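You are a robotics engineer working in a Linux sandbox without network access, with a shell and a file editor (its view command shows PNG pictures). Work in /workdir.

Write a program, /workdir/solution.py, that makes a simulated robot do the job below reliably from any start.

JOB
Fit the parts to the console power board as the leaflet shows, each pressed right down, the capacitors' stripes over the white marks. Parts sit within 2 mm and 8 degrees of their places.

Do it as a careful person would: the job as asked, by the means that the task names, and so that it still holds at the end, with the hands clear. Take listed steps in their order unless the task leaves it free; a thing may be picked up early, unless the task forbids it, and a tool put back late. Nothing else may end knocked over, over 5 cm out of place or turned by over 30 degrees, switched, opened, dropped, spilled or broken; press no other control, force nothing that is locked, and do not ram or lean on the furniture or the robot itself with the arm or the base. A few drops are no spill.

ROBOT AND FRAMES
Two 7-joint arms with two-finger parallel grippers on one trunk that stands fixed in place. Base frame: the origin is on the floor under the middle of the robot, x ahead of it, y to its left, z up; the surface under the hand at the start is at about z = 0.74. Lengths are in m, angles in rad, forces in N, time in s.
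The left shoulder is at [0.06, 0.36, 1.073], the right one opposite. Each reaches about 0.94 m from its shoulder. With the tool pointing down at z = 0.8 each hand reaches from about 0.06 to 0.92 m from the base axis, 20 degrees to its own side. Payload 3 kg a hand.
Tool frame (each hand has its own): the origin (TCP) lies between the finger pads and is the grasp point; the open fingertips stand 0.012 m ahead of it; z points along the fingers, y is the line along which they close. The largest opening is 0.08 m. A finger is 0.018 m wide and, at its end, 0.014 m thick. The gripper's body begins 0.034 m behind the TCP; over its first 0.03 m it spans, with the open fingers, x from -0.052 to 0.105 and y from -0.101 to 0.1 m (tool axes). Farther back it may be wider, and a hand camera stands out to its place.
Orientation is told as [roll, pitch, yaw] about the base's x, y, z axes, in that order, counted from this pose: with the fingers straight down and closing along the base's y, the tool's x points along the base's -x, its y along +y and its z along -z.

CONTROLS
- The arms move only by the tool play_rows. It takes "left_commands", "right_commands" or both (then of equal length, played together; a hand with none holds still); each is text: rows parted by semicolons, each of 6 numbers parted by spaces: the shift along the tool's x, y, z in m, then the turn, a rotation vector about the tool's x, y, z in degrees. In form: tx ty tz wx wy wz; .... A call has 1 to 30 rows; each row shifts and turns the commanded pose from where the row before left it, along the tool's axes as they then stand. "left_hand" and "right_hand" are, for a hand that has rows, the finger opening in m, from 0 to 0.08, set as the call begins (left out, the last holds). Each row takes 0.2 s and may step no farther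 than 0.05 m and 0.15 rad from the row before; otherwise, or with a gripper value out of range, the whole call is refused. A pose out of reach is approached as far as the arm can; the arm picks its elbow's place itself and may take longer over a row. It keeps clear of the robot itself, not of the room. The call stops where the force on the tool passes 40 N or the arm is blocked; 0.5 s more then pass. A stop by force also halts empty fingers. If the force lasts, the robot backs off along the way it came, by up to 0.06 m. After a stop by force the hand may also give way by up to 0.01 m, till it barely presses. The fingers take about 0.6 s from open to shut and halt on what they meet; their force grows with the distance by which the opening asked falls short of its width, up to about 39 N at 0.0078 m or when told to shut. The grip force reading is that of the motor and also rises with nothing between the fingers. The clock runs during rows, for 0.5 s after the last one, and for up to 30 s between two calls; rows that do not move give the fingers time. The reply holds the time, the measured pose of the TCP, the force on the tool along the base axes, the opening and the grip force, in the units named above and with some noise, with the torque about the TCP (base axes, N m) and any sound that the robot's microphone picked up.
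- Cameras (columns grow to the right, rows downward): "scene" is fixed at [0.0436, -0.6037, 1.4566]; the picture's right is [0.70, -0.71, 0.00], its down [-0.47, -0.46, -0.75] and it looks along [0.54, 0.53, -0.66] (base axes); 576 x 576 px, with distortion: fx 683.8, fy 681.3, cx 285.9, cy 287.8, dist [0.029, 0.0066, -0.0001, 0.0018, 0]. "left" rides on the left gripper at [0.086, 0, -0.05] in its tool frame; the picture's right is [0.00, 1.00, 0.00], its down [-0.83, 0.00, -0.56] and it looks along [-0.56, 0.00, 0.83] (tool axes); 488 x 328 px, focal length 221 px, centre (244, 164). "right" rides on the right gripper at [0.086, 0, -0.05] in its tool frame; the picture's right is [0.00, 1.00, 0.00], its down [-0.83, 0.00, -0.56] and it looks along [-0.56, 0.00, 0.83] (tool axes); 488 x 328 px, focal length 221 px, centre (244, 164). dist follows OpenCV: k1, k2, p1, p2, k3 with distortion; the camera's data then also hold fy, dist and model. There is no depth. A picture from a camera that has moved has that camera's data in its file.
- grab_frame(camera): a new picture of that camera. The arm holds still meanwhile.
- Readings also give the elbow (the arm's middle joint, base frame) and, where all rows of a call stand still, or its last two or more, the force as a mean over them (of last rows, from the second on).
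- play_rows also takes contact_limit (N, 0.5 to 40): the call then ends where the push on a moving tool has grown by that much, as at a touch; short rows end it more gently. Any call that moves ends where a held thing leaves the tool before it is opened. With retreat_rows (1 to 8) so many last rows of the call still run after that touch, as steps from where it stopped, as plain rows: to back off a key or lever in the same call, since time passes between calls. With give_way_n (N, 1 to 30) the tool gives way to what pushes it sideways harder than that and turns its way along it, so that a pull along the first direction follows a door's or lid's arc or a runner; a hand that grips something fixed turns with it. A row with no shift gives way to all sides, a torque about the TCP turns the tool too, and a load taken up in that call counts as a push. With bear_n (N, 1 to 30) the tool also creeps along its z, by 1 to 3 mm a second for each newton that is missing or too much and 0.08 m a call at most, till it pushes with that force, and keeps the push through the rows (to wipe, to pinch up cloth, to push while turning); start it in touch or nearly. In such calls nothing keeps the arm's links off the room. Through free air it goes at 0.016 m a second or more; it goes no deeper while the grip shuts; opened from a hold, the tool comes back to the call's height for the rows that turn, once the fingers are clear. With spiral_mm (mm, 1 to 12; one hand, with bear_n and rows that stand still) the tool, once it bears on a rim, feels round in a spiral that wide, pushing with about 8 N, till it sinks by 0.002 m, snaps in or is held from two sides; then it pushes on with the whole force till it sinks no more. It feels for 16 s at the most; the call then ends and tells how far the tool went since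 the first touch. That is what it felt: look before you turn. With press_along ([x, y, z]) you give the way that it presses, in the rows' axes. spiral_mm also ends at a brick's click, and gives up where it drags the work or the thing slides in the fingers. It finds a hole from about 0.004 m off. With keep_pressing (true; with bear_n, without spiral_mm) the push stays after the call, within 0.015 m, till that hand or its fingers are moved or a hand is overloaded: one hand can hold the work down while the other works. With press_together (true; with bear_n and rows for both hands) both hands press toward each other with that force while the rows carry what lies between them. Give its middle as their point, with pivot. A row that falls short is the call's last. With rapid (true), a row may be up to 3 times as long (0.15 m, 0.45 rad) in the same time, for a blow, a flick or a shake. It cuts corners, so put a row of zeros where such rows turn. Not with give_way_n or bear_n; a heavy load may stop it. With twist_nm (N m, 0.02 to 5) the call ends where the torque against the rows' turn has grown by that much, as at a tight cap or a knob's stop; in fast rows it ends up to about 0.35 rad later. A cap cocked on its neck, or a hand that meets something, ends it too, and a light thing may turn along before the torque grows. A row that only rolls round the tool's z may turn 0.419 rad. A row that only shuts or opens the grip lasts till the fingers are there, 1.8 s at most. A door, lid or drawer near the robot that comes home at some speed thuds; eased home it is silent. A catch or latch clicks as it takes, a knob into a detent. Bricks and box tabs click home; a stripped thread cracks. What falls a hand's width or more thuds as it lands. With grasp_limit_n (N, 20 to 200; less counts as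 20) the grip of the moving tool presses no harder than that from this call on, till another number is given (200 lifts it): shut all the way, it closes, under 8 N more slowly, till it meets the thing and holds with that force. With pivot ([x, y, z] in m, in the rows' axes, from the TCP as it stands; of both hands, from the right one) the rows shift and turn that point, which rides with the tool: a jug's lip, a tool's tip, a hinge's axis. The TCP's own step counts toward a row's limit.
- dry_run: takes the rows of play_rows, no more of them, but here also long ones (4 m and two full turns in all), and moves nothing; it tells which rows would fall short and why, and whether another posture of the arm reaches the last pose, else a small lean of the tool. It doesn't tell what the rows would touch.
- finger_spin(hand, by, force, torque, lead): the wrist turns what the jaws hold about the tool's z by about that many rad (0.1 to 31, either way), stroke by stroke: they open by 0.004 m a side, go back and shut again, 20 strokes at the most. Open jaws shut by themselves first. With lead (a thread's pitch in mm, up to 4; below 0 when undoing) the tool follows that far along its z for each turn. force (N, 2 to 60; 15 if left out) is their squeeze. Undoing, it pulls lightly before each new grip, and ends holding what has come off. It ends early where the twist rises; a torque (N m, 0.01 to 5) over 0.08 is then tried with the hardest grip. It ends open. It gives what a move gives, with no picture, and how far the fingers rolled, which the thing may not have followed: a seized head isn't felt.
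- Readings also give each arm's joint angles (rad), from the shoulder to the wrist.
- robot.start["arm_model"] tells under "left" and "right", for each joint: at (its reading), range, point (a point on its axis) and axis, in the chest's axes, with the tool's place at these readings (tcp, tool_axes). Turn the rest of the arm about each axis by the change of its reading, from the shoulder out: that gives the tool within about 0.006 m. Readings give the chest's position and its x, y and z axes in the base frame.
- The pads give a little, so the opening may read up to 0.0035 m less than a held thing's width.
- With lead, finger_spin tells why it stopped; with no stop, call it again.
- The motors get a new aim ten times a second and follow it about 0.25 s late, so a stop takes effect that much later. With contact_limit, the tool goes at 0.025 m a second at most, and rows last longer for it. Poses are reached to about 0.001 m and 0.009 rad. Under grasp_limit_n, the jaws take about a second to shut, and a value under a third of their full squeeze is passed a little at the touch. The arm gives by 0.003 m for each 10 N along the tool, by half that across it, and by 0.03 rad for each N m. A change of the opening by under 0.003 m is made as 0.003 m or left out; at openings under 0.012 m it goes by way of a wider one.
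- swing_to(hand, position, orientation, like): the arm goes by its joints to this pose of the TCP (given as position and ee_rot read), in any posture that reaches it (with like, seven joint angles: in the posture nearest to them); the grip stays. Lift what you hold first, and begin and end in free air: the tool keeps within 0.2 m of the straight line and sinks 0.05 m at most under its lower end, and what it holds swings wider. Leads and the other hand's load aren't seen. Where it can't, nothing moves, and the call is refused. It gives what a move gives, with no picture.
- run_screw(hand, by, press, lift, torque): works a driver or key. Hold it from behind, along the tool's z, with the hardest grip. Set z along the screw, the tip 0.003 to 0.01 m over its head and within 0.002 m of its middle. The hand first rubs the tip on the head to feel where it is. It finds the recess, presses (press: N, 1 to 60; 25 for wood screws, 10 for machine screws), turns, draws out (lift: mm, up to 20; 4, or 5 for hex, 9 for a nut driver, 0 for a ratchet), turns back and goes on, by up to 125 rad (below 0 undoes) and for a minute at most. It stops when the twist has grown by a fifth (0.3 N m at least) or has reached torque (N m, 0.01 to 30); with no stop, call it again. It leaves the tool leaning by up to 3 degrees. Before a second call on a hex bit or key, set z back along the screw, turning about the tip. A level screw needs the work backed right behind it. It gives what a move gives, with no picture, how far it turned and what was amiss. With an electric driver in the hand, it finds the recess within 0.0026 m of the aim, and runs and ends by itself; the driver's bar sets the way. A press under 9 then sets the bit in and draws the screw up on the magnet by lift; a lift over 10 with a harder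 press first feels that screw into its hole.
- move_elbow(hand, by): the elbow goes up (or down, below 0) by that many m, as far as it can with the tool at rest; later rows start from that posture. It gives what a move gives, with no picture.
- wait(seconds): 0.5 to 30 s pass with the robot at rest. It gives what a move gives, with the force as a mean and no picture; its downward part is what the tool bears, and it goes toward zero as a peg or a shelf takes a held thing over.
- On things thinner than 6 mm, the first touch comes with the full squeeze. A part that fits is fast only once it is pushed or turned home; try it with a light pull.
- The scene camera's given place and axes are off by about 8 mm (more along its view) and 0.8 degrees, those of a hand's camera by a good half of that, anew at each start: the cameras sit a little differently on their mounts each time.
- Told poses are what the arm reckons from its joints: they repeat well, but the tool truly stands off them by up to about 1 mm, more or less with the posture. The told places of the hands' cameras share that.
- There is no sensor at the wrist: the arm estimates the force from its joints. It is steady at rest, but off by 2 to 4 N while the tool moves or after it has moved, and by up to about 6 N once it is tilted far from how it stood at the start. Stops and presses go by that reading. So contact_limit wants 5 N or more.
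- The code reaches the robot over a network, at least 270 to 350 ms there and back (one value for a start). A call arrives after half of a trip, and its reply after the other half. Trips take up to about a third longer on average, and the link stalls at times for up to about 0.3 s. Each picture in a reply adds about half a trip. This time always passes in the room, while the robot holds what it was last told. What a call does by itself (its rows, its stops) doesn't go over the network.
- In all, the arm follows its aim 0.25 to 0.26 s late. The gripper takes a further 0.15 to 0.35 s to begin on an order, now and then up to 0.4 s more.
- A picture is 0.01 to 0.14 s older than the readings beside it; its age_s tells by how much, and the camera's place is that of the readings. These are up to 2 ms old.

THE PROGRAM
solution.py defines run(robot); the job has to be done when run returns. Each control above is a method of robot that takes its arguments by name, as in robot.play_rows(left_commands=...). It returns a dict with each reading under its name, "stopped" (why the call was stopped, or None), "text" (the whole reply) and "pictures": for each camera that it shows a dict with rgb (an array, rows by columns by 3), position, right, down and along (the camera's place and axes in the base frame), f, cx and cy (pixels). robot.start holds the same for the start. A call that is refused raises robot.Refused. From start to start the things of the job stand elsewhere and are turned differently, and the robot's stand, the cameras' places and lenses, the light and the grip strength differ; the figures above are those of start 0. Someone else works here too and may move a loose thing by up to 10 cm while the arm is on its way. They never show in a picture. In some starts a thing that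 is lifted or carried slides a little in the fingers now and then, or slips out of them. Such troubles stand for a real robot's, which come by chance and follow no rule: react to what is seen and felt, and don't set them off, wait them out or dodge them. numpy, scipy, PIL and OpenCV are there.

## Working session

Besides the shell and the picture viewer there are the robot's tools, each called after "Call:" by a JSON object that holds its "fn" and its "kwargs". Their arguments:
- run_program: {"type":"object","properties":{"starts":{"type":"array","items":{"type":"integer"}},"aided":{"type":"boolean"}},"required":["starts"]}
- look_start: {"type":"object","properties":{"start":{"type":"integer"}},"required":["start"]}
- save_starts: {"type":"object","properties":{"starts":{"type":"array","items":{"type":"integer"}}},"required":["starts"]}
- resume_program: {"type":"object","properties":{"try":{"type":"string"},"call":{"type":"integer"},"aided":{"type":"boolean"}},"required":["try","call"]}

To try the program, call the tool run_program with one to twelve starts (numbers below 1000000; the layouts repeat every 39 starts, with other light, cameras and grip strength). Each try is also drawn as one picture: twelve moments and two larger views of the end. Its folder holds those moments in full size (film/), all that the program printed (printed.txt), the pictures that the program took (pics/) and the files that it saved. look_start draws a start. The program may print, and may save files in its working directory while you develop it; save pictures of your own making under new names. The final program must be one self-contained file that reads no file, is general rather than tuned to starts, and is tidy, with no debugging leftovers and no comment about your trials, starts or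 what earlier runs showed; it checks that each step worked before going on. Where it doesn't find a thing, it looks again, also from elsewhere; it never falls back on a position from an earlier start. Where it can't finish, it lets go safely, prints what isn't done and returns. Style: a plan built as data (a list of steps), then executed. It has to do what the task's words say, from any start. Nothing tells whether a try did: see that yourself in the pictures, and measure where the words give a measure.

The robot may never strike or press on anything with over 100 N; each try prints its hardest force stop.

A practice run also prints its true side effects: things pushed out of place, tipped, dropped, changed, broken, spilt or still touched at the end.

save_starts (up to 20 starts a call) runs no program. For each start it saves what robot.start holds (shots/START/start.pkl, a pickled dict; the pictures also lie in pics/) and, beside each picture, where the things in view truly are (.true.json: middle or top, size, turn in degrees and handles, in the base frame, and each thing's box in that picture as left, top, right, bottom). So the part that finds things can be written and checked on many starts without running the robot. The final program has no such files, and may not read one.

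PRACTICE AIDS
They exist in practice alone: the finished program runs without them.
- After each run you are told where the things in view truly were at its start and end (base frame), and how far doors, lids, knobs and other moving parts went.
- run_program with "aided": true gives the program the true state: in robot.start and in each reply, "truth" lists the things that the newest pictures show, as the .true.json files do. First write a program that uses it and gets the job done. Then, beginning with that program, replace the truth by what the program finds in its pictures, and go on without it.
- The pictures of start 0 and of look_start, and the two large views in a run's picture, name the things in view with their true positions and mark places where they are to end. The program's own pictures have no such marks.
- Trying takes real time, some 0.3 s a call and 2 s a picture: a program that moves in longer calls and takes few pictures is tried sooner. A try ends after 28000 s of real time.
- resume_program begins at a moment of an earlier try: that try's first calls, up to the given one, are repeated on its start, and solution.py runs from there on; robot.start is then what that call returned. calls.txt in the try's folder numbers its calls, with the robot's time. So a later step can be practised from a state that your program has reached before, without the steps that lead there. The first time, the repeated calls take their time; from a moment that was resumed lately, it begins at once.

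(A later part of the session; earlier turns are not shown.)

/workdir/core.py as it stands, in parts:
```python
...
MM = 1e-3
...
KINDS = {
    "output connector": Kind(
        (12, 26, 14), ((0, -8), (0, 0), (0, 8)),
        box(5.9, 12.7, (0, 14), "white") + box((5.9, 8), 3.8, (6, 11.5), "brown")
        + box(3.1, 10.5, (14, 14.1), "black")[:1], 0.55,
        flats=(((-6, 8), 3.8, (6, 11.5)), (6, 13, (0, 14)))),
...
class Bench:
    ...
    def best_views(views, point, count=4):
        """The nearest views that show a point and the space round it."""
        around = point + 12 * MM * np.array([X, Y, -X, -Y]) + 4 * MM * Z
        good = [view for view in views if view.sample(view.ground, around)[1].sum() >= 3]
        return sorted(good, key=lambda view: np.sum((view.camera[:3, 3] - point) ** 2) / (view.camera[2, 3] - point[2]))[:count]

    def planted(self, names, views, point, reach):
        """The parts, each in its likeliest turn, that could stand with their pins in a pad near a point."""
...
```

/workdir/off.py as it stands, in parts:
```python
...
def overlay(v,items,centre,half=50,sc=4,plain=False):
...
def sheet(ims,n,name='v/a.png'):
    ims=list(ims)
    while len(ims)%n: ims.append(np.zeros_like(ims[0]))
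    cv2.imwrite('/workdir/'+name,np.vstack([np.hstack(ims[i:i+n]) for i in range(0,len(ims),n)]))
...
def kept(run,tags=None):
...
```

```bash
cd /workdir && cat src/70_bench.py
```

```text
# ---------------------------------------------------------------------------------- the bench

PAD_BOXES = [((x - width / 2, x + width / 2), (y - depth / 2, y + depth / 2), (0, 9)) for (x, y), (width, depth) in PADS]
MAT_BOX, TICKET_BOX = (330, 150, (-8, 0)), ((-319, -241), (143, 148), (0, 47))
TRAY_SOLIDS = sum((solid(*sides) for sides in PAD_BOXES + [MAT_BOX, TICKET_BOX]), solid(900, (-178, 600), (-40, -8)))
TRAY_SHAPE = Shape([face for sides in PAD_BOXES for face in box(*sides, "pad")] + box(*MAT_BOX, "pad", top="mat")
                   + box(*TICKET_BOX, "other") + box((-462, 500), (-173, 330), (-9, -8), "table"))
BOARD_SOLIDS = solid(119, 69, (-18, 1))
BOARD_SHAPE = Shape(box(112, 63, (-1, 0), "board") + box(121, 71, (-18, -8), "other") + box(116, 66, (-8, -1), "other"))
LEAFLET_LEAN = pose(rotation=turn(X, -20))
LEAFLET_SOLIDS = (solid(210, (0, 6), (0, 282)).at(LEAFLET_LEAN) + solid(210, (0, 193), (0, 8))
                  + solid(210, (-30, 0), (0, 282)).at(pose(193 * MM * Y, turn(X, 20))))
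SURE = 40.0                     # the lead from which it is clear which way round a part is
LEAFLET_SHAPE = Shape(prism(0, [(-3, 0), (195, 0), (96, 268)], -212, 212, "other"))


@dataclass(eq=False)
class Part:
    """A part: its kind, and its pose in the frame of the base or of the tool that holds it."""
    name: str
    pose: np.ndarray
    gain: float = 0.0           # the area (mm2) that it explains in a picture
    share: float = 0.0          # the same as a share of its outline
    ripple: float = 0.0         # the share of its outline in which the pictures show a fine pattern
    merit: float = 0.0          # the gain over all pictures, the pins counting fourfold
    end_lead: float = 0.0       # by how much all pictures so far favour it over itself upside down
    spin_lead: float = 0.0      # and over itself turned about its own axis
    planted: bool = False       # it stands with its pins in the holes of a pad

    @property
    def middle(self):
        return apply(self.pose, KINDS[self.name].middle)

    @property
    def credible(self):
        kind = KINDS[self.name]
        distinct = self.share + self.ripple > 0.45 if kind.ribbed else self.share > 0.45 * kind.distinct
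        return distinct and self.gain > 15 and self.ripple > kind.pattern

    @property
    def standing(self):
        """How it compares with other explanations of the same spot; a part is likely to stand on its own pad."""
        return 1.3 * self.gain + 10 if self.planted else self.gain


def fitted_part(part, views, **options):
    """The part at the pose near its present one that fits the pictures best."""
    kind = KINDS[part.name]
    T, areas = fit_shape(kind.shape, part.pose, views, **options)
    gain, cover, ripple = areas.sum(0)
    pins = sum(sign * compare(piece, T, view, steps=False, whole=kind.shape)[0][0]
               for sign, piece in ((1, kind.shape), (-1, kind.body)) for view in views)
    return replace(part, pose=T, gain=gain / max(1, np.count_nonzero(areas[:, 1])), share=gain / max(cover, 1.0),
                   ripple=ripple / max(cover, 1.0), merit=gain + 3 * pins)


def refined(part, views, **options):
    return fitted_part(part, views, stages=(1, 0.5, 0, 0, 0), **options)


def best_turned(part, rotations, views, **options):
    """The part that fits the pictures best after one of these turns about its middle, told in its own axes."""
    kind = KINDS[part.name]
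    poses = [part.pose @ pose(kind.middle - rotation @ kind.middle, rotation) for rotation in rotations]
    if len(poses) > 2:
        poses.sort(key=lambda T: -sum(compare(kind.shape, T, view, 0.7, False)[0][0] for view in views))
    return max((refined(replace(part, pose=T), views, **options) for T in poses[:2]), key=lambda rival: rival.merit)


def best_lying(part, views):
    """The part as it is, or laid level on one of its sides and turned by quarters, as fits the pictures best."""
    kind = KINDS[part.name]
    if kind.round:
        return best_turned(part, [turn(part.pose[2, :3], angle) for angle in range(0, 360, 90)], views)
    level = levelled(part)
    up = level[2, :3]
    spins = [R for R in Rotation.create_group("O").as_matrix() if any(up @ R @ rest[2] > 0.9 for rest in resting_turns(kind))]
    rivals = [fitted_part(Part(part.name, level @ pose(kind.middle - R @ kind.middle, R)), views, stages=(1,)) for R in spins]
    rivals.sort(key=lambda rival: -rival.merit)
    return max((refined(rival, views) for rival in [part, *rivals[:3]]), key=lambda rival: rival.merit)


def levelled(part):
    """The pose of a part when it is tipped about its middle on to the nearest of its sides."""
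    up = part.pose[2, :3]
    side = part.pose[:3, np.argmax(np.abs(up))] * np.sign(up[np.argmax(np.abs(up))])
    tip = Rotation.align_vectors([Z], [side])[0].as_matrix()
    return pose(part.middle - tip @ part.middle, tip) @ part.pose


def best_spun(part, views, **options):
    """The part as it is, or turned about its own axis if the views make up for its lead."""
    kind = KINDS[part.name]
    if kind.either_way:
        return replace(part, spin_lead=np.inf)
    if kind.round:
        part = best_turned(part, [turn(Z, angle) for angle in range(-30, 31, 10)], views, **options)
    rival = best_turned(part, [turn(Z, angle) for angle in (range(60, 301, 15) if kind.round else [180])], views, **options)
    lead = part.merit - rival.merit + min(part.spin_lead, 2 * SURE)
    trace("    spin", round(part.merit), round(rival.merit), round(angle_between(part.pose, rival.pose)), "had", round(min(999, part.spin_lead)), "now", round(lead))  # DBG
    return replace(part if lead > 0 else rival, spin_lead=abs(lead))


def best_way_round(part, views, **options):
    """The part as it is, or turned in one of the ways that look nearly alike if the views make up for its leads."""
    part = best_spun(part, views, **options)
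    flips = [turn(Z, angle) @ turn(X, 180) for angle in range(0, 360, 20 if KINDS[part.name].round else 180)]
    rival = best_turned(part, flips, views, **options)
    lead = part.merit - rival.merit + min(part.end_lead, 2 * SURE)
    trace("    ends", round(part.merit), round(rival.merit), "had", round(min(999, part.end_lead)), "now", round(lead))  # DBG
    if lead > 0:
        return replace(part, end_lead=lead)
    return best_spun(replace(rival, end_lead=-lead, spin_lead=0.0), views, **options)


def align(guess, inner, outer, views, images, reach, swing=4.0):
    """The pose on the table at which the images are highest at `inner` points and lowest at `outer` ones."""
    for step, shift, twist, spin in ((6 * MM, reach, 2.0, swing), (2 * MM, 6 * MM, 0.8, 1.6), (0.7 * MM, 1.4 * MM, 0.25, 0.5)):
        shifts, yaws = (np.arange(-round(limit / unit), round(limit / unit) + 1) * unit
                        for limit, unit in ((shift, step), (spin, twist)))
        poses = guess @ np.array([pose((x, y, 0), turn(Z, yaw)) for yaw in yaws for x in shifts for y in shifts])
        scores = np.zeros(len(poses))
        for batch in np.array_split(np.arange(len(poses)), len(yaws)):
            sides = [points @ poses[batch, :3, :3].transpose(0, 2, 1) + poses[batch, None, :3, 3] for points in (inner, outer)]
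            for view, image in zip(views, images):
                (high, seen), (low, also_seen) = (view.sample(image, points) for points in sides)
                scores[batch] += np.sum(np.tanh(high - low) * (seen & also_seen), 1)
        guess = poses[np.argmax(scores)]
    return guess


class Bench:
    """What is known of the things on the table."""

    def __init__(self, board):
        self.board = board
        self.tray = board @ pose((0, -40 * MM, -BOARD_HEIGHT))
        self.leaflet = board @ pose((0, 118.5 * MM, -BOARD_HEIGHT - MAT_THICKNESS))
        self.leaflet_found = False
        self.loose = []
        self.fitted = []
        self.fumbles = []           # poses of the tool at which it failed to take a part
        self.refuted = []           # kinds and points of parts that a closer look did not bear out

    def seat(self, place):
        """The pose of the part that belongs on a footprint."""
        return self.board @ pose((*np.array(PLACES[place][1]) * MM, 0))

    def fixtures(self):
        shifts = [0.0] if self.leaflet_found else [-0.12, 0.12]
        solids = (TRAY_SOLIDS.at(self.tray) + BOARD_SOLIDS.at(self.board)
                  + LEAFLET_SOLIDS.at([self.leaflet @ pose(shift * X) for shift in shifts]))
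        for place in self.fitted:
            solids += part_solids(PLACES[place][0], False).at(self.seat(place))
        return solids

    def obstacles(self, *but):
        return sum((part_solids(part.name).at(part.pose) for part in self.loose if part not in but), self.fixtures())

    def locate_tray(self, views):
        """The tray, by its dark pads on the green mat."""
        sides = np.array([(1, 0), (-1, 0), (0, 1), (0, -1)])
        inner, outer = (np.array([[*np.add(middle, side * (np.array(size) / 2 + margin)), height]
                                  for middle, size in PADS for side in sides]) * MM
                        for margin, height in ((-2, 9), (2, 0)))
        images = [-2.5 * blurred(view.colours[..., 1], 1.2) for view in views]
        self.tray = align(self.tray, inner, outer, views, images, 0.05)

    def locate_leaflet(self, views):
        """The leaflet, by its white margin."""
        inner, outer = (apply(LEAFLET_LEAN, np.array(
            [(side * (210 + margin), 0, height) for side in (-1, 1) for height in range(10, 150, 12)]
            + [(along, 0, 2 - margin) for along in range(-200, 201, 25)]) * MM) for margin in (-4, 4))
        images = [6 * np.log(blurred(view.rgb[..., 0] + np.float32(20), 0.8)) for view in views]
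        self.leaflet = align(self.leaflet, inner, outer, views, images, 0.11)
        self.leaflet_found = True

    def locate_board(self, views):
        """The board, by the edge of its deep green."""
        edge = [((x, side * 63), (0, side)) for x in range(-100, 101, 10) for side in (1, -1)]
        edge += [((side * 112, y), (side, 0)) for y in range(-50, 51, 6) for side in (1, -1)]
        inner, outer = (np.array([[*np.add(point, np.multiply(out, margin)), 0] for point, out in edge]) * MM
                        for margin in (-3, 3))
        images = [blurred(3 * np.log((view.colours[..., 1] + 0.1) / (view.colours[..., 0] + 0.1)), 1.0) for view in views]
        self.board = align(self.board, inner, outer, views, images, 0.11, 20)

    def track_board(self, view):
        """Follow the board, which gives a little to every press, by the free footprints in a view.

        Returns False if footprints should show there and none does."""
        marks, expected = [], 0
        for place in PLACES.keys() - self.fitted:
            centre = np.array(PLACES[place][1]) * MM
            half = (np.array(KINDS[PLACES[place][0]].size[:2]) / 2 + 3) * MM
            grid = [[*(centre + half * share), 0] for share in itertools.product((-0.7, 0, 0.7), repeat=2)]
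            away = np.linalg.norm(self.seat(place)[:3, 3] - view.camera[:3, 3])
            if away < 0.22 and view.sample(view.ground, apply(self.board, grid))[1].sum() >= 5:
                offset, score = match_print(view, self.board, centre, half, 8 * MM, 0.35 * MM)
                expected += 1
                marks += [(*centre, *offset, 0.25 * MM * (away / 0.12) ** 2)] if score > 0.55 else []
                trace("      mark", place, offset * 1e3, round(score, 2), round(away, 2))  # DBG
        if not marks or len(marks) < expected / 3:
            return not expected
        x, y, dx, dy, spread = np.transpose(sorted(marks))

        def errors(v):
            return np.r_[(v[0] - v[2] * y - dx) / spread, (v[1] + v[2] * x - dy) / spread, v / (4 * MM, 4 * MM, 0.01)]

        u, v, angle = least_squares(errors, [np.median(dx), np.median(dy), 0], loss="soft_l1", x_scale=(MM, MM, 0.01)).x
        self.board = self.board @ pose((u, v, 0), turn(Z, np.degrees(angle)))
        trace("  board moved", np.array([u * 1e3, v * 1e3, np.degrees(angle)]), len(marks))  # DBG
        return True

    def board_likeness(self, views, point):
        """How alike two views show the board round a point, from -1 to 1; it is low if the board moved between them."""
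        steps = np.arange(-45, 46) * MM
        grid = np.array(list(itertools.product(steps, steps, [0]))) + apply(inverse(self.board), point) * (1, 1, 0)
        grid = apply(self.board, grid[np.all(np.abs(grid[:, :2]) < BOARD_HALF - 8 * MM, 1)])
        levels = [np.log(view.colours.mean(-1) + 0.05) for view in views]
        (first, seen), (second, also_seen) = (view.sample(band_pass(level, 1.2, 5), grid) for view, level in zip(views, levels))
        both = seen & also_seen
        return np.corrcoef(np.tanh(10 * first[both]), np.tanh(10 * second[both]))[0, 1] if both.sum() > 100 else 1.0

    def backdrop(self, view):
        """Note in a view what it shows where no loose part lies, and what may hide one."""
        things = [(TRAY_SHAPE, self.tray), (BOARD_SHAPE, self.board), (LEAFLET_SHAPE, self.leaflet)]
        things += [(KINDS[PLACES[place][0]].shape, self.seat(place)) for place in self.fitted]
        window = (0, 0, *view.rgb.shape[1::-1])
        ground, nearest = np.zeros(view.rgb.shape[:2], np.uint8), np.zeros(view.rgb.shape[:2], np.float32)
        for shape, T in things:
            labels, nearness = draw(shape, inverse(view.camera) @ T, view.lens, window)
            codes = np.array([0] + [GROUNDS.index(name if name in GROUNDS else "other") for name in shape.materials], np.uint8)
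            ground, nearest = np.where(nearness > nearest, codes[labels], ground), np.maximum(nearness, nearest)
        flat = np.isin(ground, [GROUNDS.index(name) for name in ("table", "mat", "board")])
        view.hidden = np.maximum(view.hidden, np.where(flat, 0, nearest / (1 + 4 * MM * nearest)))
        view.ground = ground.copy()
        view.ground[(ground == GROUNDS.index("board")) & (print_in_view(view, self.board) > 40)] = GROUNDS.index("other")
        for name, width in (("other", 7), ("pad", 3)):
            code = GROUNDS.index(name)
            view.ground[cv2.dilate((ground == code).astype(np.uint8), np.ones((width, width), np.uint8)) > 0] = code
        return view

    def levels(self, point, reach):
        """The heights of what a part may rest on within reach of a point."""
        spot = apply(inverse(self.tray), point)[:2]
        inside_mat = min(TRAY_HALF - np.abs(spot))
        inside_board = min(BOARD_HALF - np.abs(apply(inverse(self.board), point)[:2]))
        inside_pad = max(min(np.array(size) * MM / 2 - np.abs(spot - np.array(middle) * MM)) for middle, size in PADS)
        choices = ((-MAT_THICKNESS, inside_mat < reach), (0.0, inside_mat > -reach and inside_board < reach),
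                   (PAD_HEIGHT, inside_pad > -reach / 2), (BOARD_HEIGHT, inside_board > -reach))
        return [self.tray[2, 3] + height for height, possible in choices if possible]

    def risk(self, part, shift):
        """The cost of sliding a part that far: it may tip or roll over an edge of the mat or the table."""
        u, v, _ = apply(inverse(self.tray), part.middle + shift)
        if not (abs(u) < 0.42 and -0.135 < v < 0.3):
            return np.inf
        on_mat = part_solids(part.name).at(part.pose).extent(Z)[0] > self.tray[2, 3] - 4 * MM
        return 3.0 * (on_mat and min(TRAY_HALF - np.abs([u, v])) < (16 if KINDS[part.name].round else 8) * MM)

    def oddities(self, views, centre, half):
        """Points of the table at which the views show something that is not accounted for."""
        step, heights = 2 * MM, (2 * MM, 9 * MM, 16 * MM)
        plain = [GROUNDS.index(name) for name in ("table", "mat", "pad")]
        total = np.zeros((len(heights), *(np.round(2 * half[::-1] / step).astype(int) + 1), 2), np.float32)
        for view in views:
            smooth = blurred(view.colours, 0.7)
            scores = material_scores(smooth, view.ground == GROUNDS.index("pad"))
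            ripple = blurred(np.abs(smooth[..., 1] - blurred(smooth[..., 1], 3)), 1.5)
            table, mat = (cv2.erode((view.ground == GROUNDS.index(name)).astype(np.uint8), np.ones((9, 9), np.uint8))
                          for name in ("table", "mat"))
            odd = np.maximum(scores[..., -1] - mat * scores[..., NAMES.index("mat")], table * np.minimum(4 * ripple, 0.6))
            for part in self.loose:
                labels = draw(KINDS[part.name].shape, inverse(view.camera) @ part.pose, view.lens, (0, 0, *odd.shape[::-1]))[0]
                odd[cv2.dilate(labels, np.ones((7, 7), np.uint8)) > 0] = 0
            usable = np.isin(view.ground, plain) & (view.hidden * (view.camera[2, 3] - self.tray[2, 3] - 0.03) < 1)
            image = np.dstack([odd * usable, usable]).astype(np.float32)
            total += np.array([view.flat(image, self.tray @ pose(height * Z), centre, half, step) for height in heights])
        level = np.max([blurred(layer[..., 0] / np.maximum(layer[..., 1], 0.9), 2) for layer in total], 0)
        rows, columns = np.nonzero((level == cv2.dilate(level, np.ones((13, 13), np.uint8))) & (level > 0.2))
        order = np.argsort(-level[rows, columns])
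        spots = np.column_stack([columns, rows])[order] * step + centre - half
        return apply(self.tray, np.column_stack([spots, np.full(len(spots), 8 * MM)]))

    @staticmethod
    def best_views(views, point, count=4):
        """The nearest views that show a point and the space round it."""
        around = point + 12 * MM * np.array([X, Y, -X, -Y]) + 4 * MM * Z
        good = [view for view in views if view.sample(view.ground, around)[1].sum() >= 3]
        return sorted(good, key=lambda view: np.sum((view.camera[:3, 3] - point) ** 2) / (view.camera[2, 3] - point[2]))[:count]

    def planted(self, names, views, point, reach):
        """The parts, each in its likeliest turn, that could stand with their pins in a pad near a point."""
        parts = []
        for (middle, size), name in itertools.product(PADS, names):
            kind, top = KINDS[name], self.tray @ pose(np.array([*middle, 9]) * MM)
            yaws = [yaw for yaw in range(0, 180 if kind.either_way else 360, 90)
                    if np.allclose(np.roll(size, yaw // 90), np.add(kind.size[:2], 8), atol=0.5)]
            if yaws and np.linalg.norm((top[:3, 3] - point)[:2]) < reach + 5 * MM:
                on_pad = Shape(kind.faces + box(kind.size[0] / 2 + 4, kind.size[1] / 2 + 4, (-9, 0), "black"))
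                poses = [fit_shape(on_pad, top @ pose(rotation=turn(Z, yaw)), views, (3, 3, 0.1, 0.1, 0.1, 0.3),
                                   stages=(1.5, 1, 0.5, 0))[0] for yaw in yaws]
                *rivals, best = sorted((fitted_part(Part(name, T), views, stages=()) for T in poses), key=lambda part: part.merit)
                lead = best.merit - rivals[-1].merit if rivals else np.inf
                parts.append(replace(best, end_lead=np.inf, spin_lead=lead, planted=True))
        return parts

    def identify(self, names, views, point, reach):
        """The kinds and poses of parts that explain the views round a point, the best first."""
        fixed = self.fixtures()
        proposals = [Part(name, T) for _, name, T in propose(names, views, point[:2], reach, self.levels(point, reach))
                     if gaps(part_solids(name, False), T, fixed)[0] > -7 * MM]
        kinds = list(dict.fromkeys(part.name for part in proposals))
        tries = [part for kind, count in zip(kinds, (3, 2, 2, 1) if len(kinds) > 1 else (5,))
                 for part in [part for part in proposals if part.name == kind][:count]]
        rough = sorted((fitted_part(part, views, stages=(1.5, 1.5, 1, 0.5, 0)) for part in tries), key=lambda part: -part.gain)
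        lying = [part for part in (refined(part, views) for part in rough[:2]) if part.credible and self.can_rest(part)]
        planted = [part for part in self.planted(names, views, point, reach) if part.credible]
        return sorted(sorted(lying, key=lambda part: part.gain)[-1:] + planted, key=lambda part: -part.standing)

    def can_rest(self, part):
        """Whether a part lies on the fixed things, neither deep inside them nor in the air."""
        fixed = self.fixtures()
        return (gaps(part_solids(part.name, False), part.pose, fixed)[0] > -5 * MM
                and gaps(part_solids(part.name), part.pose, fixed)[0] < 6 * MM)

    def clashes(self, part):
        """The loose parts that would share their room with this one."""
        body = part_solids(part.name, False)
        return [other for other in self.loose
                if gaps(body, part.pose, part_solids(other.name, False).at(other.pose))[0] < -4 * MM]

    def admit(self, part):
        """Count a part among the loose ones, unless it is doubtful or another explains its place better."""
        if part.credible and all(part.standing > rival.standing for rival in self.clashes(part)):
            self.loose = [other for other in self.loose if other not in self.clashes(part)] + [part]

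    def discover(self, views, centre, half):
        """Add the parts that the views show in a region of the tray's frame and that are not yet known."""
        for spot in self.oddities(views, np.asarray(centre), np.asarray(half)):
            near = self.best_views(views, spot)
            if near and all(np.linalg.norm((part.middle - spot)[:2]) > 16 * MM for part in self.loose):
                for part in self.identify(self.wanted(), near, spot, 12 * MM):
                    trace("  spot", spot * 1e3, len(near), part.name, part.middle * 1e3, round(part.gain), round(part.share, 2), part.planted)  # DBG
                    self.admit(part)

    def comb(self, name, views, centre, half):
        """Try one kind of part all over a region of the tray's frame, also where it would not stand out."""
        found, pitch = [], 0.06
        counts = np.ceil(2 * np.asarray(half) / pitch)
        for offset in itertools.product(*(np.arange(count) - (count - 1) / 2 for count in counts)):
            spot = apply(self.tray, (*(centre + pitch * np.array(offset)), BOARD_HEIGHT + 8 * MM))
            near = self.best_views(views, spot)
            found += self.identify([name], near, spot, pitch / 2) if len(near) > 1 else []
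        found = [part for part in found if not self.clashes(part) and not self.is_refuted(part)]
        trace("  combed", [(part.middle * 1e3, round(part.gain), round(part.share, 2)) for part in found])  # DBG
        if found:
            self.admit(max(found, key=lambda part: part.gain))

    def is_refuted(self, part):
        return any(name == part.name and np.linalg.norm(point - part.middle) < 12 * MM for name, point in self.refuted)

    def review(self, views, target):
        """Check the parts round a target against new, close views; return the target as it now lies, or None."""
        point = target.middle
        self.loose = [part for part in self.loose if part is not target]
        for part in list(self.loose):
            near = self.best_views(views, part.middle)
            if near and np.linalg.norm(part.middle - point) < 0.08:
                fresh = fitted_part(part, near, stages=(1, 0.5, 0) if len(near) > 1 and not part.planted else ())
                self.loose.remove(part)
                self.loose += [fresh] if fresh.credible or (part.planted and fresh.gain > 0) else []
        near = self.best_views(views, point)
        if len(near) > 1:
            kept = fitted_part(Part(target.name, target.pose), near)
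            for part in [kept] * int(self.can_rest(kept)) + self.identify(self.wanted(), near, point, 7 * MM):
                self.admit(part)
        self.discover(views, apply(inverse(self.tray), point)[:2], (0.09, 0.09))
        for part in self.candidates(target.name):
            near = self.best_views(views, part.middle)
            if np.linalg.norm(part.middle - point) < 25 * MM and len(near) > 1:
                self.loose.remove(part)
                if not part.planted:
                    part = best_way_round(best_lying(Part(part.name, part.pose), near), near)
                trace("  review", part.name, part.middle * 1e3, part.pose[2, :3], round(part.gain), round(part.share, 2), part.planted, round(min(part.spin_lead, 999)))  # DBG
                self.loose.append(part)
                return part
        self.refuted.append((target.name, point))
        return None

    def candidates(self, name):
        """The loose parts of a kind, the most convincing first, and no more than there can be."""
        parts = sorted((part for part in self.loose if part.name == name), key=lambda part: -part.share)
        return parts[:sum(kind == name and place not in self.fitted for place, (kind, _) in PLACES.items())]

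    def near(self, point):
        """The loose parts that may keep the fingers from a point, the nearest first."""
        parts = sorted((part for name in self.wanted() for part in self.candidates(name)),
                       key=lambda part: np.linalg.norm(part.middle - point))
        return [part for part in parts if np.linalg.norm(part.middle - point) < 45 * MM and part.middle[2] > point[2] - 5 * MM]

    def wanted(self):
        """The kinds of the parts that are not yet fitted."""
        return list(dict.fromkeys(kind for place, (kind, _) in PLACES.items() if place not in self.fitted))
```

```bash
cd /workdir && export OMP_NUM_THREADS=1 OPENBLAS_NUM_THREADS=1 && sed -n 80,130p off.py; grep -n "spot\|review" runs/035_start136/trace.txt | grep -i varistor | cut -c1-170; cat > t82.py <<'E'
import sys
from off import *
run='035_start136'
K=kept(run,['review'])
ims=[]
for tag,c,V,th in K:
    if th['before'].name!='disc varistor': continue
    B=th['bench']; p=th['before']
    near=B.best_views(V,p.middle)
    pl=B.planted(['disc varistor'],near,p.middle,7*MM) if near else []
    print(c,len(V),len(near),p.planted,round(p.gain),round(p.share,2),[(round(q.gain,1),round(q.share,2),q.credible,q.middle*1e3) for q in pl])
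    for v in V[:2]: ims.append(overlay(v,[(KINDS[p.name].shape,p.pose)],p.middle,35,3,plain=True))
print(KINDS['disc varistor'].distinct)
sheet(ims,6)
E
python3 t82.py
```

```text
        for t in r.get('truth',[]):
            old=[k for k in D if k[0]==t['name'] and np.linalg.norm(np.subtract(k[1],t['centre']))<0.015]
            for k in old: del D[k]
            D[t['name'],tuple(t['centre'])]=t
    return list(D.values())
import zlib
def kept(run,tags=None):
    log=readlog(run); out=[]
    with open(f'/workdir/runs/{run}/keep.pkl','rb') as f:
        while True:
            try: tag,call,slim,things=pickle.loads(zlib.decompress(pickle.load(f)))
            except EOFError: return out
            if tags and tag not in tags: continue
            V=[]
            for d in slim:
                c,card,even=d.pop('call'),d.pop('card'),d.pop('even'); d.pop('told',0)
                v=View(**d); v.rgb=cv2.imdecode(log[c][2]['pictures'][v.hand]['rgb'],1); v.hidden=v.hidden.astype(np.float32)
                v.colours=balanced(v.rgb,card,even); v.call=c; v.card=card; v.truth=log[c][2].get('truth'); V.append(v)
            for k,t in things.items():
                if isinstance(t,dict) and 'name' in t: things[k]=mkpart(t)
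                elif isinstance(t,dict) and 'board' in t:
                    B=Bench(t['board']); vars(B).update(t); B.loose=[mkpart(p) for p in t['loose']]; things[k]=B
            out.append((tag,call,V,things))
def mkpart(d): return Part(**{k:v for k,v in d.items() if k in Part.__dataclass_fields__})
def with_jaws(view,opening):
    fingers=finger_shape(opening)
    labels=draw(fingers,inverse(view.camera),view.lens,(0,0,*view.rgb.shape[1::-1]))[0]
    jaws=np.array([0]+[m=="black" for m in fingers.materials],np.uint8)[labels]
    return replace(view,ground=GROUNDS.index("jaw")*cv2.dilate(jaws,np.ones((3,3),np.uint8)))
10:[69 82s cpu17]   spot [417.57 231.48 755.88] 4 disc varistor [415.52 229.79 766.88] 85 0.43 True
142:[231 413s cpu59]   spot [413.52 229.79 755.88] 3 disc varistor [415.66 229.58 766.86] 50 0.27 True
157:[301 540s cpu85]   spot [414.54 231.03 755.88] 4 disc varistor [415.21 230.25 766.89] 56 0.29 True
175:[367 676s cpu120]   spot [414.54 230.33 755.88] 4 disc varistor [415.52 229.55 766.86] 55 0.26 True
181:[392 744s cpu141]   spot [413.52 231.55 755.88] 3 disc varistor [415.87 229.23 766.88] 69 0.34 True
184:[416 804s cpu153]   spot [411.87 227.24 755.88] 3 disc varistor [415.61 229.29 766.87] 66 0.35 True
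185:[416 804s cpu153]   spot [411.87 227.24 755.88] 3 disc varistor [415.22 229.41 766.04] 73 0.39 False
189:[442 860s cpu164]   spot [415.61 235.29 755.88] 2 disc varistor [415.67 229.49 766.88] 91 0.51 True
190:[442 860s cpu164]   spot [415.61 235.29 755.88] 2 disc varistor [415.87 229.87 765.67] 99 0.58 False
192:[448 871s cpu171]   review disc varistor [415.53 229.55 766.87] [-0.  0.  1.] 36 0.22 True 999
214 2 2 True 85 0.43 [(np.float64(27.8), np.float64(0.14), np.False_, array([415.52, 229.76, 766.87]))]
237 2 2 True 50 0.27 [(np.float64(18.6), np.float64(0.11), np.False_, array([415.09, 229.71, 766.87]))]
310 2 2 True 56 0.29 [(np.float64(28.2), np.float64(0.17), np.False_, array([415.42, 229.53, 766.86]))]
373 2 2 True 55 0.26 [(np.float64(18.9), np.float64(0.11), np.False_, array([414.97, 229.49, 766.87]))]
399 2 2 True 69 0.34 [(np.float64(27.5), np.float64(0.14), np.False_, array([415.5 , 229.69, 766.87]))]
422 2 2 True 66 0.35 [(np.float64(22.5), np.float64(0.13), np.False_, array([415.27, 229.41, 766.86]))]
448 2 2 True 91 0.51 [(np.float64(36.0), np.float64(0.22), np.True_, array([415.53, 229.55, 766.87]))]
0.4
```

View /workdir/v/a.png

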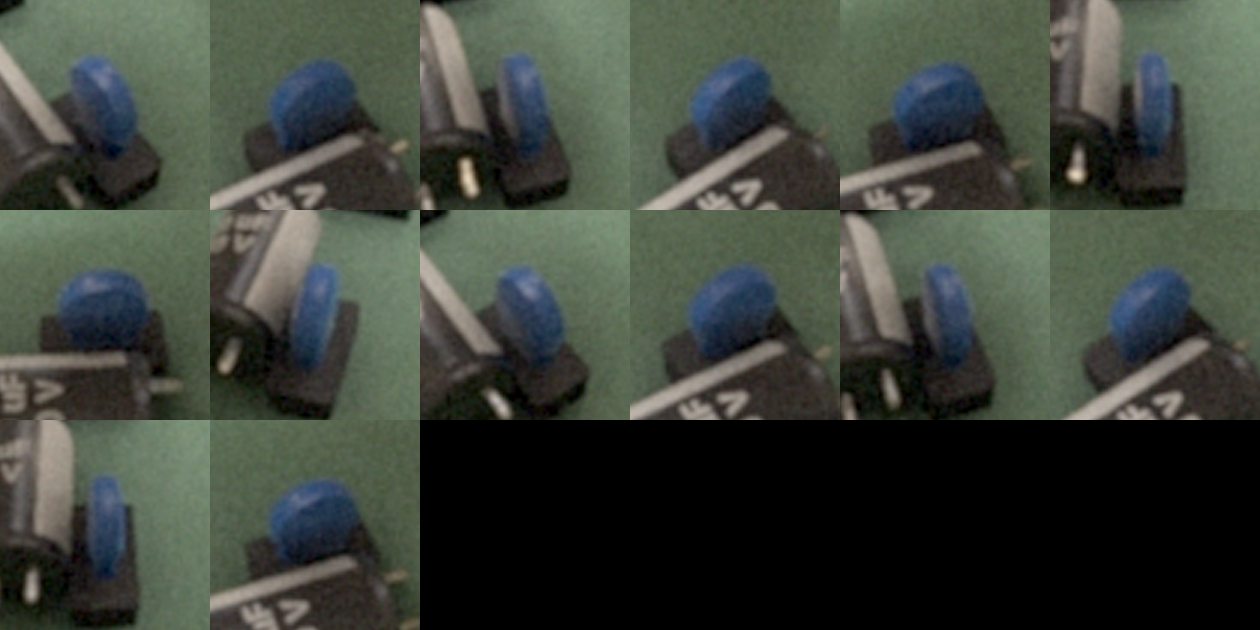

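```bash
cd /workdir && cat src/40_fit.py; grep -n "varistor" -A12 src/20_models.py | head -60; grep -n "def balanced" -A25 src/*.py | cut -d- -f3- | head -60
```

```text
# ----------------------------------------------------------------- fitting shapes to pictures


NEAREST = 0.01
GROUNDS = ("beyond", "other", "table", "mat", "pad", "board", "jaw")


def cut_off(corners):
    """What is left of a face, given in a camera's frame, in front of the lens."""
    kept = []
    for a, b in zip(corners, np.roll(corners, -1, 0)):
        if a[2] >= NEAREST:
            kept.append(a)
        if (a[2] < NEAREST) != (b[2] < NEAREST):
            kept.append(a + (b - a) * (NEAREST - a[2]) / (b[2] - a[2]))
    return np.reshape(kept, (-1, 3))


def draw(shape, local, lens, window, fine=1):
    """Labels and inverse depths of a shape, posed in a camera's frame, in a window of pixels."""
    left, top, width, height = window
    f = lens[0] * fine
    centre = (lens[1:] - (left, top) + 0.5) * fine - 0.5

    def fixed_point(points):
        return np.round(16 * (f * points[:, :2] / np.maximum(points[:, 2:], NEAREST) + centre)).astype(np.int32)

    corners = apply(local, shape.corners)
    fixed, all_in_front = fixed_point(corners), corners[:, 2].min() >= NEAREST
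    normals = shape.normals @ local[:3, :3].T
    levels = np.sum(normals * apply(local, shape.anchors), axis=1)
    labels = np.zeros((height * fine, width * fine), np.uint8)
    nearness = np.zeros(labels.shape, np.float32)
    columns = ((np.arange(width * fine) - centre[0]) / f).astype(np.float32)
    rows = ((np.arange(height * fine) - centre[1]) / f).astype(np.float32)
    for index in np.flatnonzero(levels < -2e-4):
        span = slice(*shape.spans[index])
        outline = fixed[span] if all_in_front else fixed_point(cut_off(corners[span]))
        if len(outline) < 3:
            continue
        x0, y0 = np.maximum(outline.min(0) >> 4, 0)
        x1, y1 = np.minimum((outline.max(0) >> 4) + 2, labels.shape[::-1])
        if x1 <= x0 or y1 <= y0:
            continue
        mask = np.zeros((y1 - y0, x1 - x0), np.uint8)
        cv2.fillConvexPoly(mask, outline - (x0 << 4, y0 << 4), 1, shift=4)
        a, b, c = (normals[index] / levels[index]).astype(np.float32)
        near = (a * columns[x0:x1] + c) + (b * rows[y0:y1])[:, None]
        front = (near > nearness[y0:y1, x0:x1]) & mask.view(bool)
        np.copyto(nearness[y0:y1, x0:x1], near, where=front)
        np.copyto(labels[y0:y1, x0:x1], np.uint8(shape.labels[index]), where=front)
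    return labels, nearness


def blurred(image, sigma):
    return cv2.GaussianBlur(image, (0, 0), sigma, borderType=cv2.BORDER_REPLICATE)


def filled_in(image, known, sigma):
    """The image smoothed over its known pixels and carried on into the others."""
    weight = known.astype(np.float32)
    stack = np.dstack([image * weight[..., None], weight])
    total = blurred(stack, sigma)
    for share in (1e-2, 1e-4, 1e-6):
        stack = cv2.resize(stack, None, fx=0.4, fy=0.4, interpolation=cv2.INTER_AREA)
        total += share * cv2.resize(blurred(stack, sigma), weight.shape[::-1], interpolation=cv2.INTER_LINEAR)
        if min(stack.shape[:2]) < 3:
            break
    return total[..., :-1] / (total[..., -1:] + 1e-12)


def contrast(change, colour):
    """A change of colour in units of what shading and grain can cause: brightness and two hues."""
    level = colour.mean(-1) + 0.02
    step = change.mean(-1)
    hue = change - (step / level)[..., None] * colour
    hue_spread = 0.06 + 0.06 * level
    return np.stack([step / (0.05 + 0.13 * level), (hue[..., 0] - hue[..., 1]) / hue_spread,
                     (hue[..., 2] - 0.5 * (hue[..., 0] + hue[..., 1])) / (1.4 * hue_spread)], -1)


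def mismatch(seen, expected):
    """From 0 for like colours to 1 for unlike ones."""
    square = np.sum(contrast(seen - expected, expected) ** 2, -1)
    return square / (square + 4)


def nearest_shade(seen, material, play=0.0, dim=1.0):
    """The colour nearest to the one seen that the material can have; `dim` allows for deeper shadow."""
    colour, darkest, brightest = MATERIALS[material]
    colour = np.array(colour, np.float32)
    shade = np.clip(seen.mean(-1, keepdims=True) / colour.mean(), dim * darkest, brightest)
    limit = play * shade * colour.mean()
    return shade * colour + np.clip(seen - shade * colour, -limit, limit)


def mat_colour(views):
    """The colour in which a camera shows the mat, which then serves as its grey card."""
    pixels = np.vstack([blurred(view.rgb.astype(np.float32), 2)[::4, ::4].reshape(-1, 3) for view in views]) + 1
    ratios = pixels / pixels[:, 1:2]
    usual = np.array(MATERIALS["mat"][0])
    for reach in (0.12, 0.06, 0.04):
        green = np.all(np.abs(ratios - usual) < reach, axis=1) & (pixels[:, 1] > 30)
        usual = np.median(ratios[green], 0)
    return usual * np.median(pixels[green, 1])


def balanced(rgb, card, even_out):
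    """The picture in the colours of MATERIALS; `even_out` also lifts the shadows that lie on the mat."""
    mat = np.array(MATERIALS["mat"][0], np.float32)
    image = rgb * (mat / card).astype(np.float32)
    if even_out:
        small = cv2.resize(image, None, fx=0.25, fy=0.25, interpolation=cv2.INTER_AREA)
        green = np.all(np.abs(small / (small[..., 1:2] + 1e-3) - mat) < 0.045, axis=-1) & (small[..., 1] > 0.35)
        green = cv2.erode(green.astype(np.uint8), np.ones((3, 3), np.uint8)).astype(np.float32)
        sums = blurred(np.dstack([green * small[..., 1], green]), 4)
        sums += 0.03 * blurred(sums, 16) + 1e-4
        image /= cv2.resize(sums[..., 0] / sums[..., 1], image.shape[1::-1])[..., None]
    return image


def finger_nearness(view, tool, opening):
    """Inverse depth of a hand's fingers over the whole picture, drawn a little too large."""
    window = (0, 0, *view.rgb.shape[1::-1])
    nearness = draw(finger_shape(opening), inverse(view.camera) @ tool, view.lens, window)[1]
    return cv2.dilate(nearness, np.ones((3, 3), np.uint8))


def background(view, window, known, wanted):
    """What a window of a picture would show at the wanted pixels, judged by the known ones on the same ground."""
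    colours = filled_in(view.colours[window], known, 2.0)
    if view.ground is not None:
        for ground in ("beyond", "table", "mat", "jaw"):
            on = view.ground[window] == GROUNDS.index(ground)
            if np.any(on & wanted) and 20 < np.sum(on & known) < np.sum(known):
                colours[on] = filled_in(view.colours[window], on & known, 2.0)[on]
        colours[on] = nearest_shade(colours[on], "black", 0.04, view.dim)
    return colours[wanted]


def compare(shape, T, view, soften=0.0, steps=True, whole=None):
    """How well a posed shape explains a picture; as a piece of a `whole`, its faces may have any colour but its pins.

    Returns three areas in mm2 (what it explains better than the surroundings would, what it covers, and how much
    of that is finely patterned), and the normal equations for a step of the pose in the base frame."""
    fine = 2 if soften else 3
    sigma = np.hypot(0.75, soften)
    rim = int(1.5 + 1.5 * sigma)
    local = inverse(view.camera) @ T
    pixels, depths = view.project(apply(T, (whole or shape).corners))
    x0, y0 = np.maximum(pixels.min(0) - rim - 5, 0).astype(int)
    x1, y1 = np.minimum(pixels.max(0) + rim + 6, view.rgb.shape[1::-1]).astype(int)
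    if depths.min() < 0.03 or x1 - x0 < 20 or y1 - y0 < 20:
        return np.zeros(3), np.zeros((6, 6)), np.zeros(6)
    size = (x1 - x0, y1 - y0)
    labels, nearness = draw(shape, local, view.lens, (x0, y0, *size), fine)
    if whole not in (None, shape):
        nearness = draw(whole, local, view.lens, (x0, y0, *size), fine)[1]
    sharp = view.colours[y0:y1, x0:x1]
    picture = blurred(sharp, soften) if soften else sharp
    coarse = labels[fine // 2::fine, fine // 2::fine]
    nearness = nearness[fine // 2::fine, fine // 2::fine]
    around = np.ones((2 * rim + 1,) * 2, np.uint8)
    reach = cv2.dilate(nearness, around)
    nearness = np.where(nearness > 0, cv2.dilate(nearness, around[:3, :3]), reach)
    usable = (reach > 0) & ~(view.hidden[y0:y1, x0:x1] > nearness)

    inner = cv2.erode(coarse, around[:3, :3]) == cv2.dilate(coarse, around[:3, :3])
    weight = ((0.03 + inner) * usable).ravel()
    count = len(shape.materials) + 1
    total = np.bincount(coarse.ravel(), weight, count) + 1e-6
    means = np.column_stack([np.bincount(coarse.ravel(), weight * sharp[..., c].ravel(), count) for c in range(3)])
    table = np.zeros((count, 4), np.float32)
    for label, material in enumerate(shape.materials, 1):
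        play = 2.0 if whole and material != "pin" else 0.07
        table[label] = (*nearest_shade(means[label] / total[label], material, play, view.dim), 1)
    layer = blurred(cv2.resize(table[labels], size, interpolation=cv2.INTER_AREA), sigma)
    behind = background(view, np.s_[y0:y1, x0:x1], reach == 0, usable)
    seen, cover = picture[usable], layer[usable][:, 3]
    expected = layer[usable][:, :3] + (1 - cover[:, None]) * behind
    depth = 1 / nearness[usable]
    cell = (depth / view.lens[0] / MM) ** 2
    without, within = mismatch(seen, behind), mismatch(seen, expected)
    telling = np.ones(len(seen))
    if view.ground is not None:
        for ground, material in (("pad", "black"), ("other", "grey"), ("jaw", "black")):
            on = view.ground[y0:y1, x0:x1][usable] == GROUNDS.index(ground)
            seen_odd, expected_odd = (mismatch(c[on], nearest_shade(c[on], material, 0.04, view.dim)) for c in (seen, expected))
            without[on] = np.minimum(without[on], seen_odd)
            within[on] = np.minimum(within[on], np.maximum(seen_odd, expected_odd))
        telling[on] = np.minimum(1, 5 * np.maximum(seen_odd, expected_odd))
    level = np.log(picture.mean(-1) + 0.05)
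    ripple = (level - blurred(level, 2.0))[usable] ** 2
    areas = np.array([without - within, cover * telling, (cover > 0.9) * ripple / (ripple + 0.08 ** 2)]) @ cell
    if not steps:
        return areas, None, None

    rows, columns = np.nonzero(usable)
    rays = np.column_stack([(columns + x0 - view.lens[1]) / view.lens[0],
                            (rows + y0 - view.lens[2]) / view.lens[0], np.ones(len(rows))])
    slopes = []
    for dx, dy in ((1, 0), (0, 1)):
        slope = cv2.Sobel(layer, cv2.CV_32F, dx, dy, ksize=1, scale=0.5)[usable]
        slopes.append(contrast(slope[:, :3] - slope[:, 3:] * behind, expected))
    error = contrast(seen - expected, expected)
    trust = telling / (1 + np.sum(error ** 2, -1) / 4)
    along = np.stack([slopes[0], slopes[1], -slopes[0] * rays[:, :1] - slopes[1] * rays[:, 1:2]], -1)
    along = -(along * (view.lens[0] / depth)[:, None, None]) @ view.camera[:3, :3].T
    lever = apply(view.camera, rays * depth[:, None]) - apply(T, shape.corners.mean(0))
    jacobian = np.concatenate([along, np.cross(lever[:, None], along)], -1)
    jacobian = (jacobian * np.sqrt(trust)[:, None, None]).reshape(-1, 6)
    error = (error * np.sqrt(trust)[:, None]).ravel()
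    return areas, jacobian.T @ jacobian, jacobian.T @ error


def fit_shape(shape, T, views, spread=(5, 5, 3, 15, 15, 30), axes=np.eye(3), stages=(2, 2, 2, 1, 1, 1, 0, 0, 0, 0)):
    """The pose near T at which a shape fits the pictures best, and the areas of `compare` for each picture.

    `spread` is the doubt about T along and about the given axes, in mm and degrees."""
    centre = shape.corners.mean(0)
    basis = np.kron(np.eye(2), axes)
    scale = np.r_[np.array(spread[:3]) * MM, np.radians(spread[3:])]
    prior = basis @ np.diag(60 / scale ** 2) @ basis.T
    start = T
    for soften in stages:
        results = [compare(shape, T, view, soften) for view in views]
        off = np.r_[apply(T, centre) - apply(start, centre), to_vector(T @ inverse(start))[3:]]
        step = 1.4 * np.linalg.solve(sum(r[1] for r in results) + 1.4 * prior, sum(r[2] for r in results) - prior @ off)
        step /= max(1.0, np.linalg.norm(step[:3]) / (2 * MM), np.linalg.norm(step[3:]) / 0.2)
        T = pose(apply(T, centre)) @ from_vector(step) @ pose(-apply(T, centre)) @ T
    return T, np.array([compare(shape, T, view, steps=False)[0] for view in views])

125:    "disc varistor": Kind(
126-        (18, 6, 20), ((-5, 0), (5, 0)),
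127-        prism(1, ring(9, 16, (11, 0)), -2, 2, "blue", smooth=True)
128-        + prism(1, ring(7.8, 16, (11, 0)), -3, 3, "blue", smooth=True)
129-        + box(7, 2, (0, 5), "blue"), 0.4,
130-        either_way=True, flats=((9, 2, (3, 15)), (6.5, 3, (5, 19)))),
131-    "bridge rectifier": Kind(
132-        (22, 6, 19), ((-7.5, 0), (-2.5, 0), (2.5, 0), (7.5, 0)),
133-        prism(1, [(0, -11), (15, -11), (19, -7), (19, 11), (0, 11)], -2.5, 2.5, "black")
134-        + box((-6.5, -0.5), 2.2, (18.9, 19.1), "red"), 0.12,
135-        flats=((11, 2.5, (0, 15)), (11, 2.5, (0, 19)))),
136-    "copper choke": Kind(
137-        (26, 20, 25), ((-9, -6.5), (-9, 6.5), (9, -6.5), (9, 6.5)),
--
165:    "RV1": ("disc varistor", (-90, 4)),
166-    "D1": ("bridge rectifier", (-44, 2)),
167-    "L1": ("copper choke", (-44, 38)),
168-    "T1": ("transformer", (26, -4)),
169-    "C4": ("small capacitor", (68, 36)),
170-    "C5": ("small capacitor", (68, 2)),
171-    "C6": ("small capacitor", (68, -32)),
172-    "Q1": ("transistor heat sink", (12, 42)),
173-    "C2": ("large capacitor", (-54, -34)),
174-    "C3": ("large capacitor", (-16, -34)),
175-}
176-
177-
src/40_fit.py:109:def balanced(rgb, card, even_out):
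    """The picture in the colours of MATERIALS; `even_out` also lifts the shadows that lie on the mat."""
    mat = np.array(MATERIALS["mat"][0], np.float32)
    image = rgb * (mat / card).astype(np.float32)
    if even_out:
        small = cv2.resize(image, None, fx=0.25, fy=0.25, interpolation=cv2.INTER_AREA)
        green = np.all(np.abs(small / (small[..., 1:2] + 1e-3) - mat) < 0.045, axis=-1) & (small[..., 1] > 0.35)
        green = cv2.erode(green.astype(np.uint8), np.ones((3, 3), np.uint8)).astype(np.float32)
        sums = blurred(np.dstack([green * small[..., 1], green]), 4)
        sums += 0.03 * blurred(sums, 16) + 1e-4
        image /= cv2.resize(sums[..., 0] / sums[..., 1], image.shape[1::-1])[..., None]
    return image


def finger_nearness(view, tool, opening):
    """Inverse depth of a hand's fingers over the whole picture, drawn a little too large."""
    window = (0, 0, *view.rgb.shape[1::-1])
    nearness = draw(finger_shape(opening), inverse(view.camera) @ tool, view.lens, window)[1]
    return cv2.dilate(nearness, np.ones((3, 3), np.uint8))


def background(view, window, known, wanted):
    """What a window of a picture would show at the wanted pixels, judged by the known ones on the same ground."""
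    colours = filled_in(view.colours[window], known, 2.0)
    if view.ground is not None:
        for ground in ("beyond", "table", "mat", "jaw"):
```

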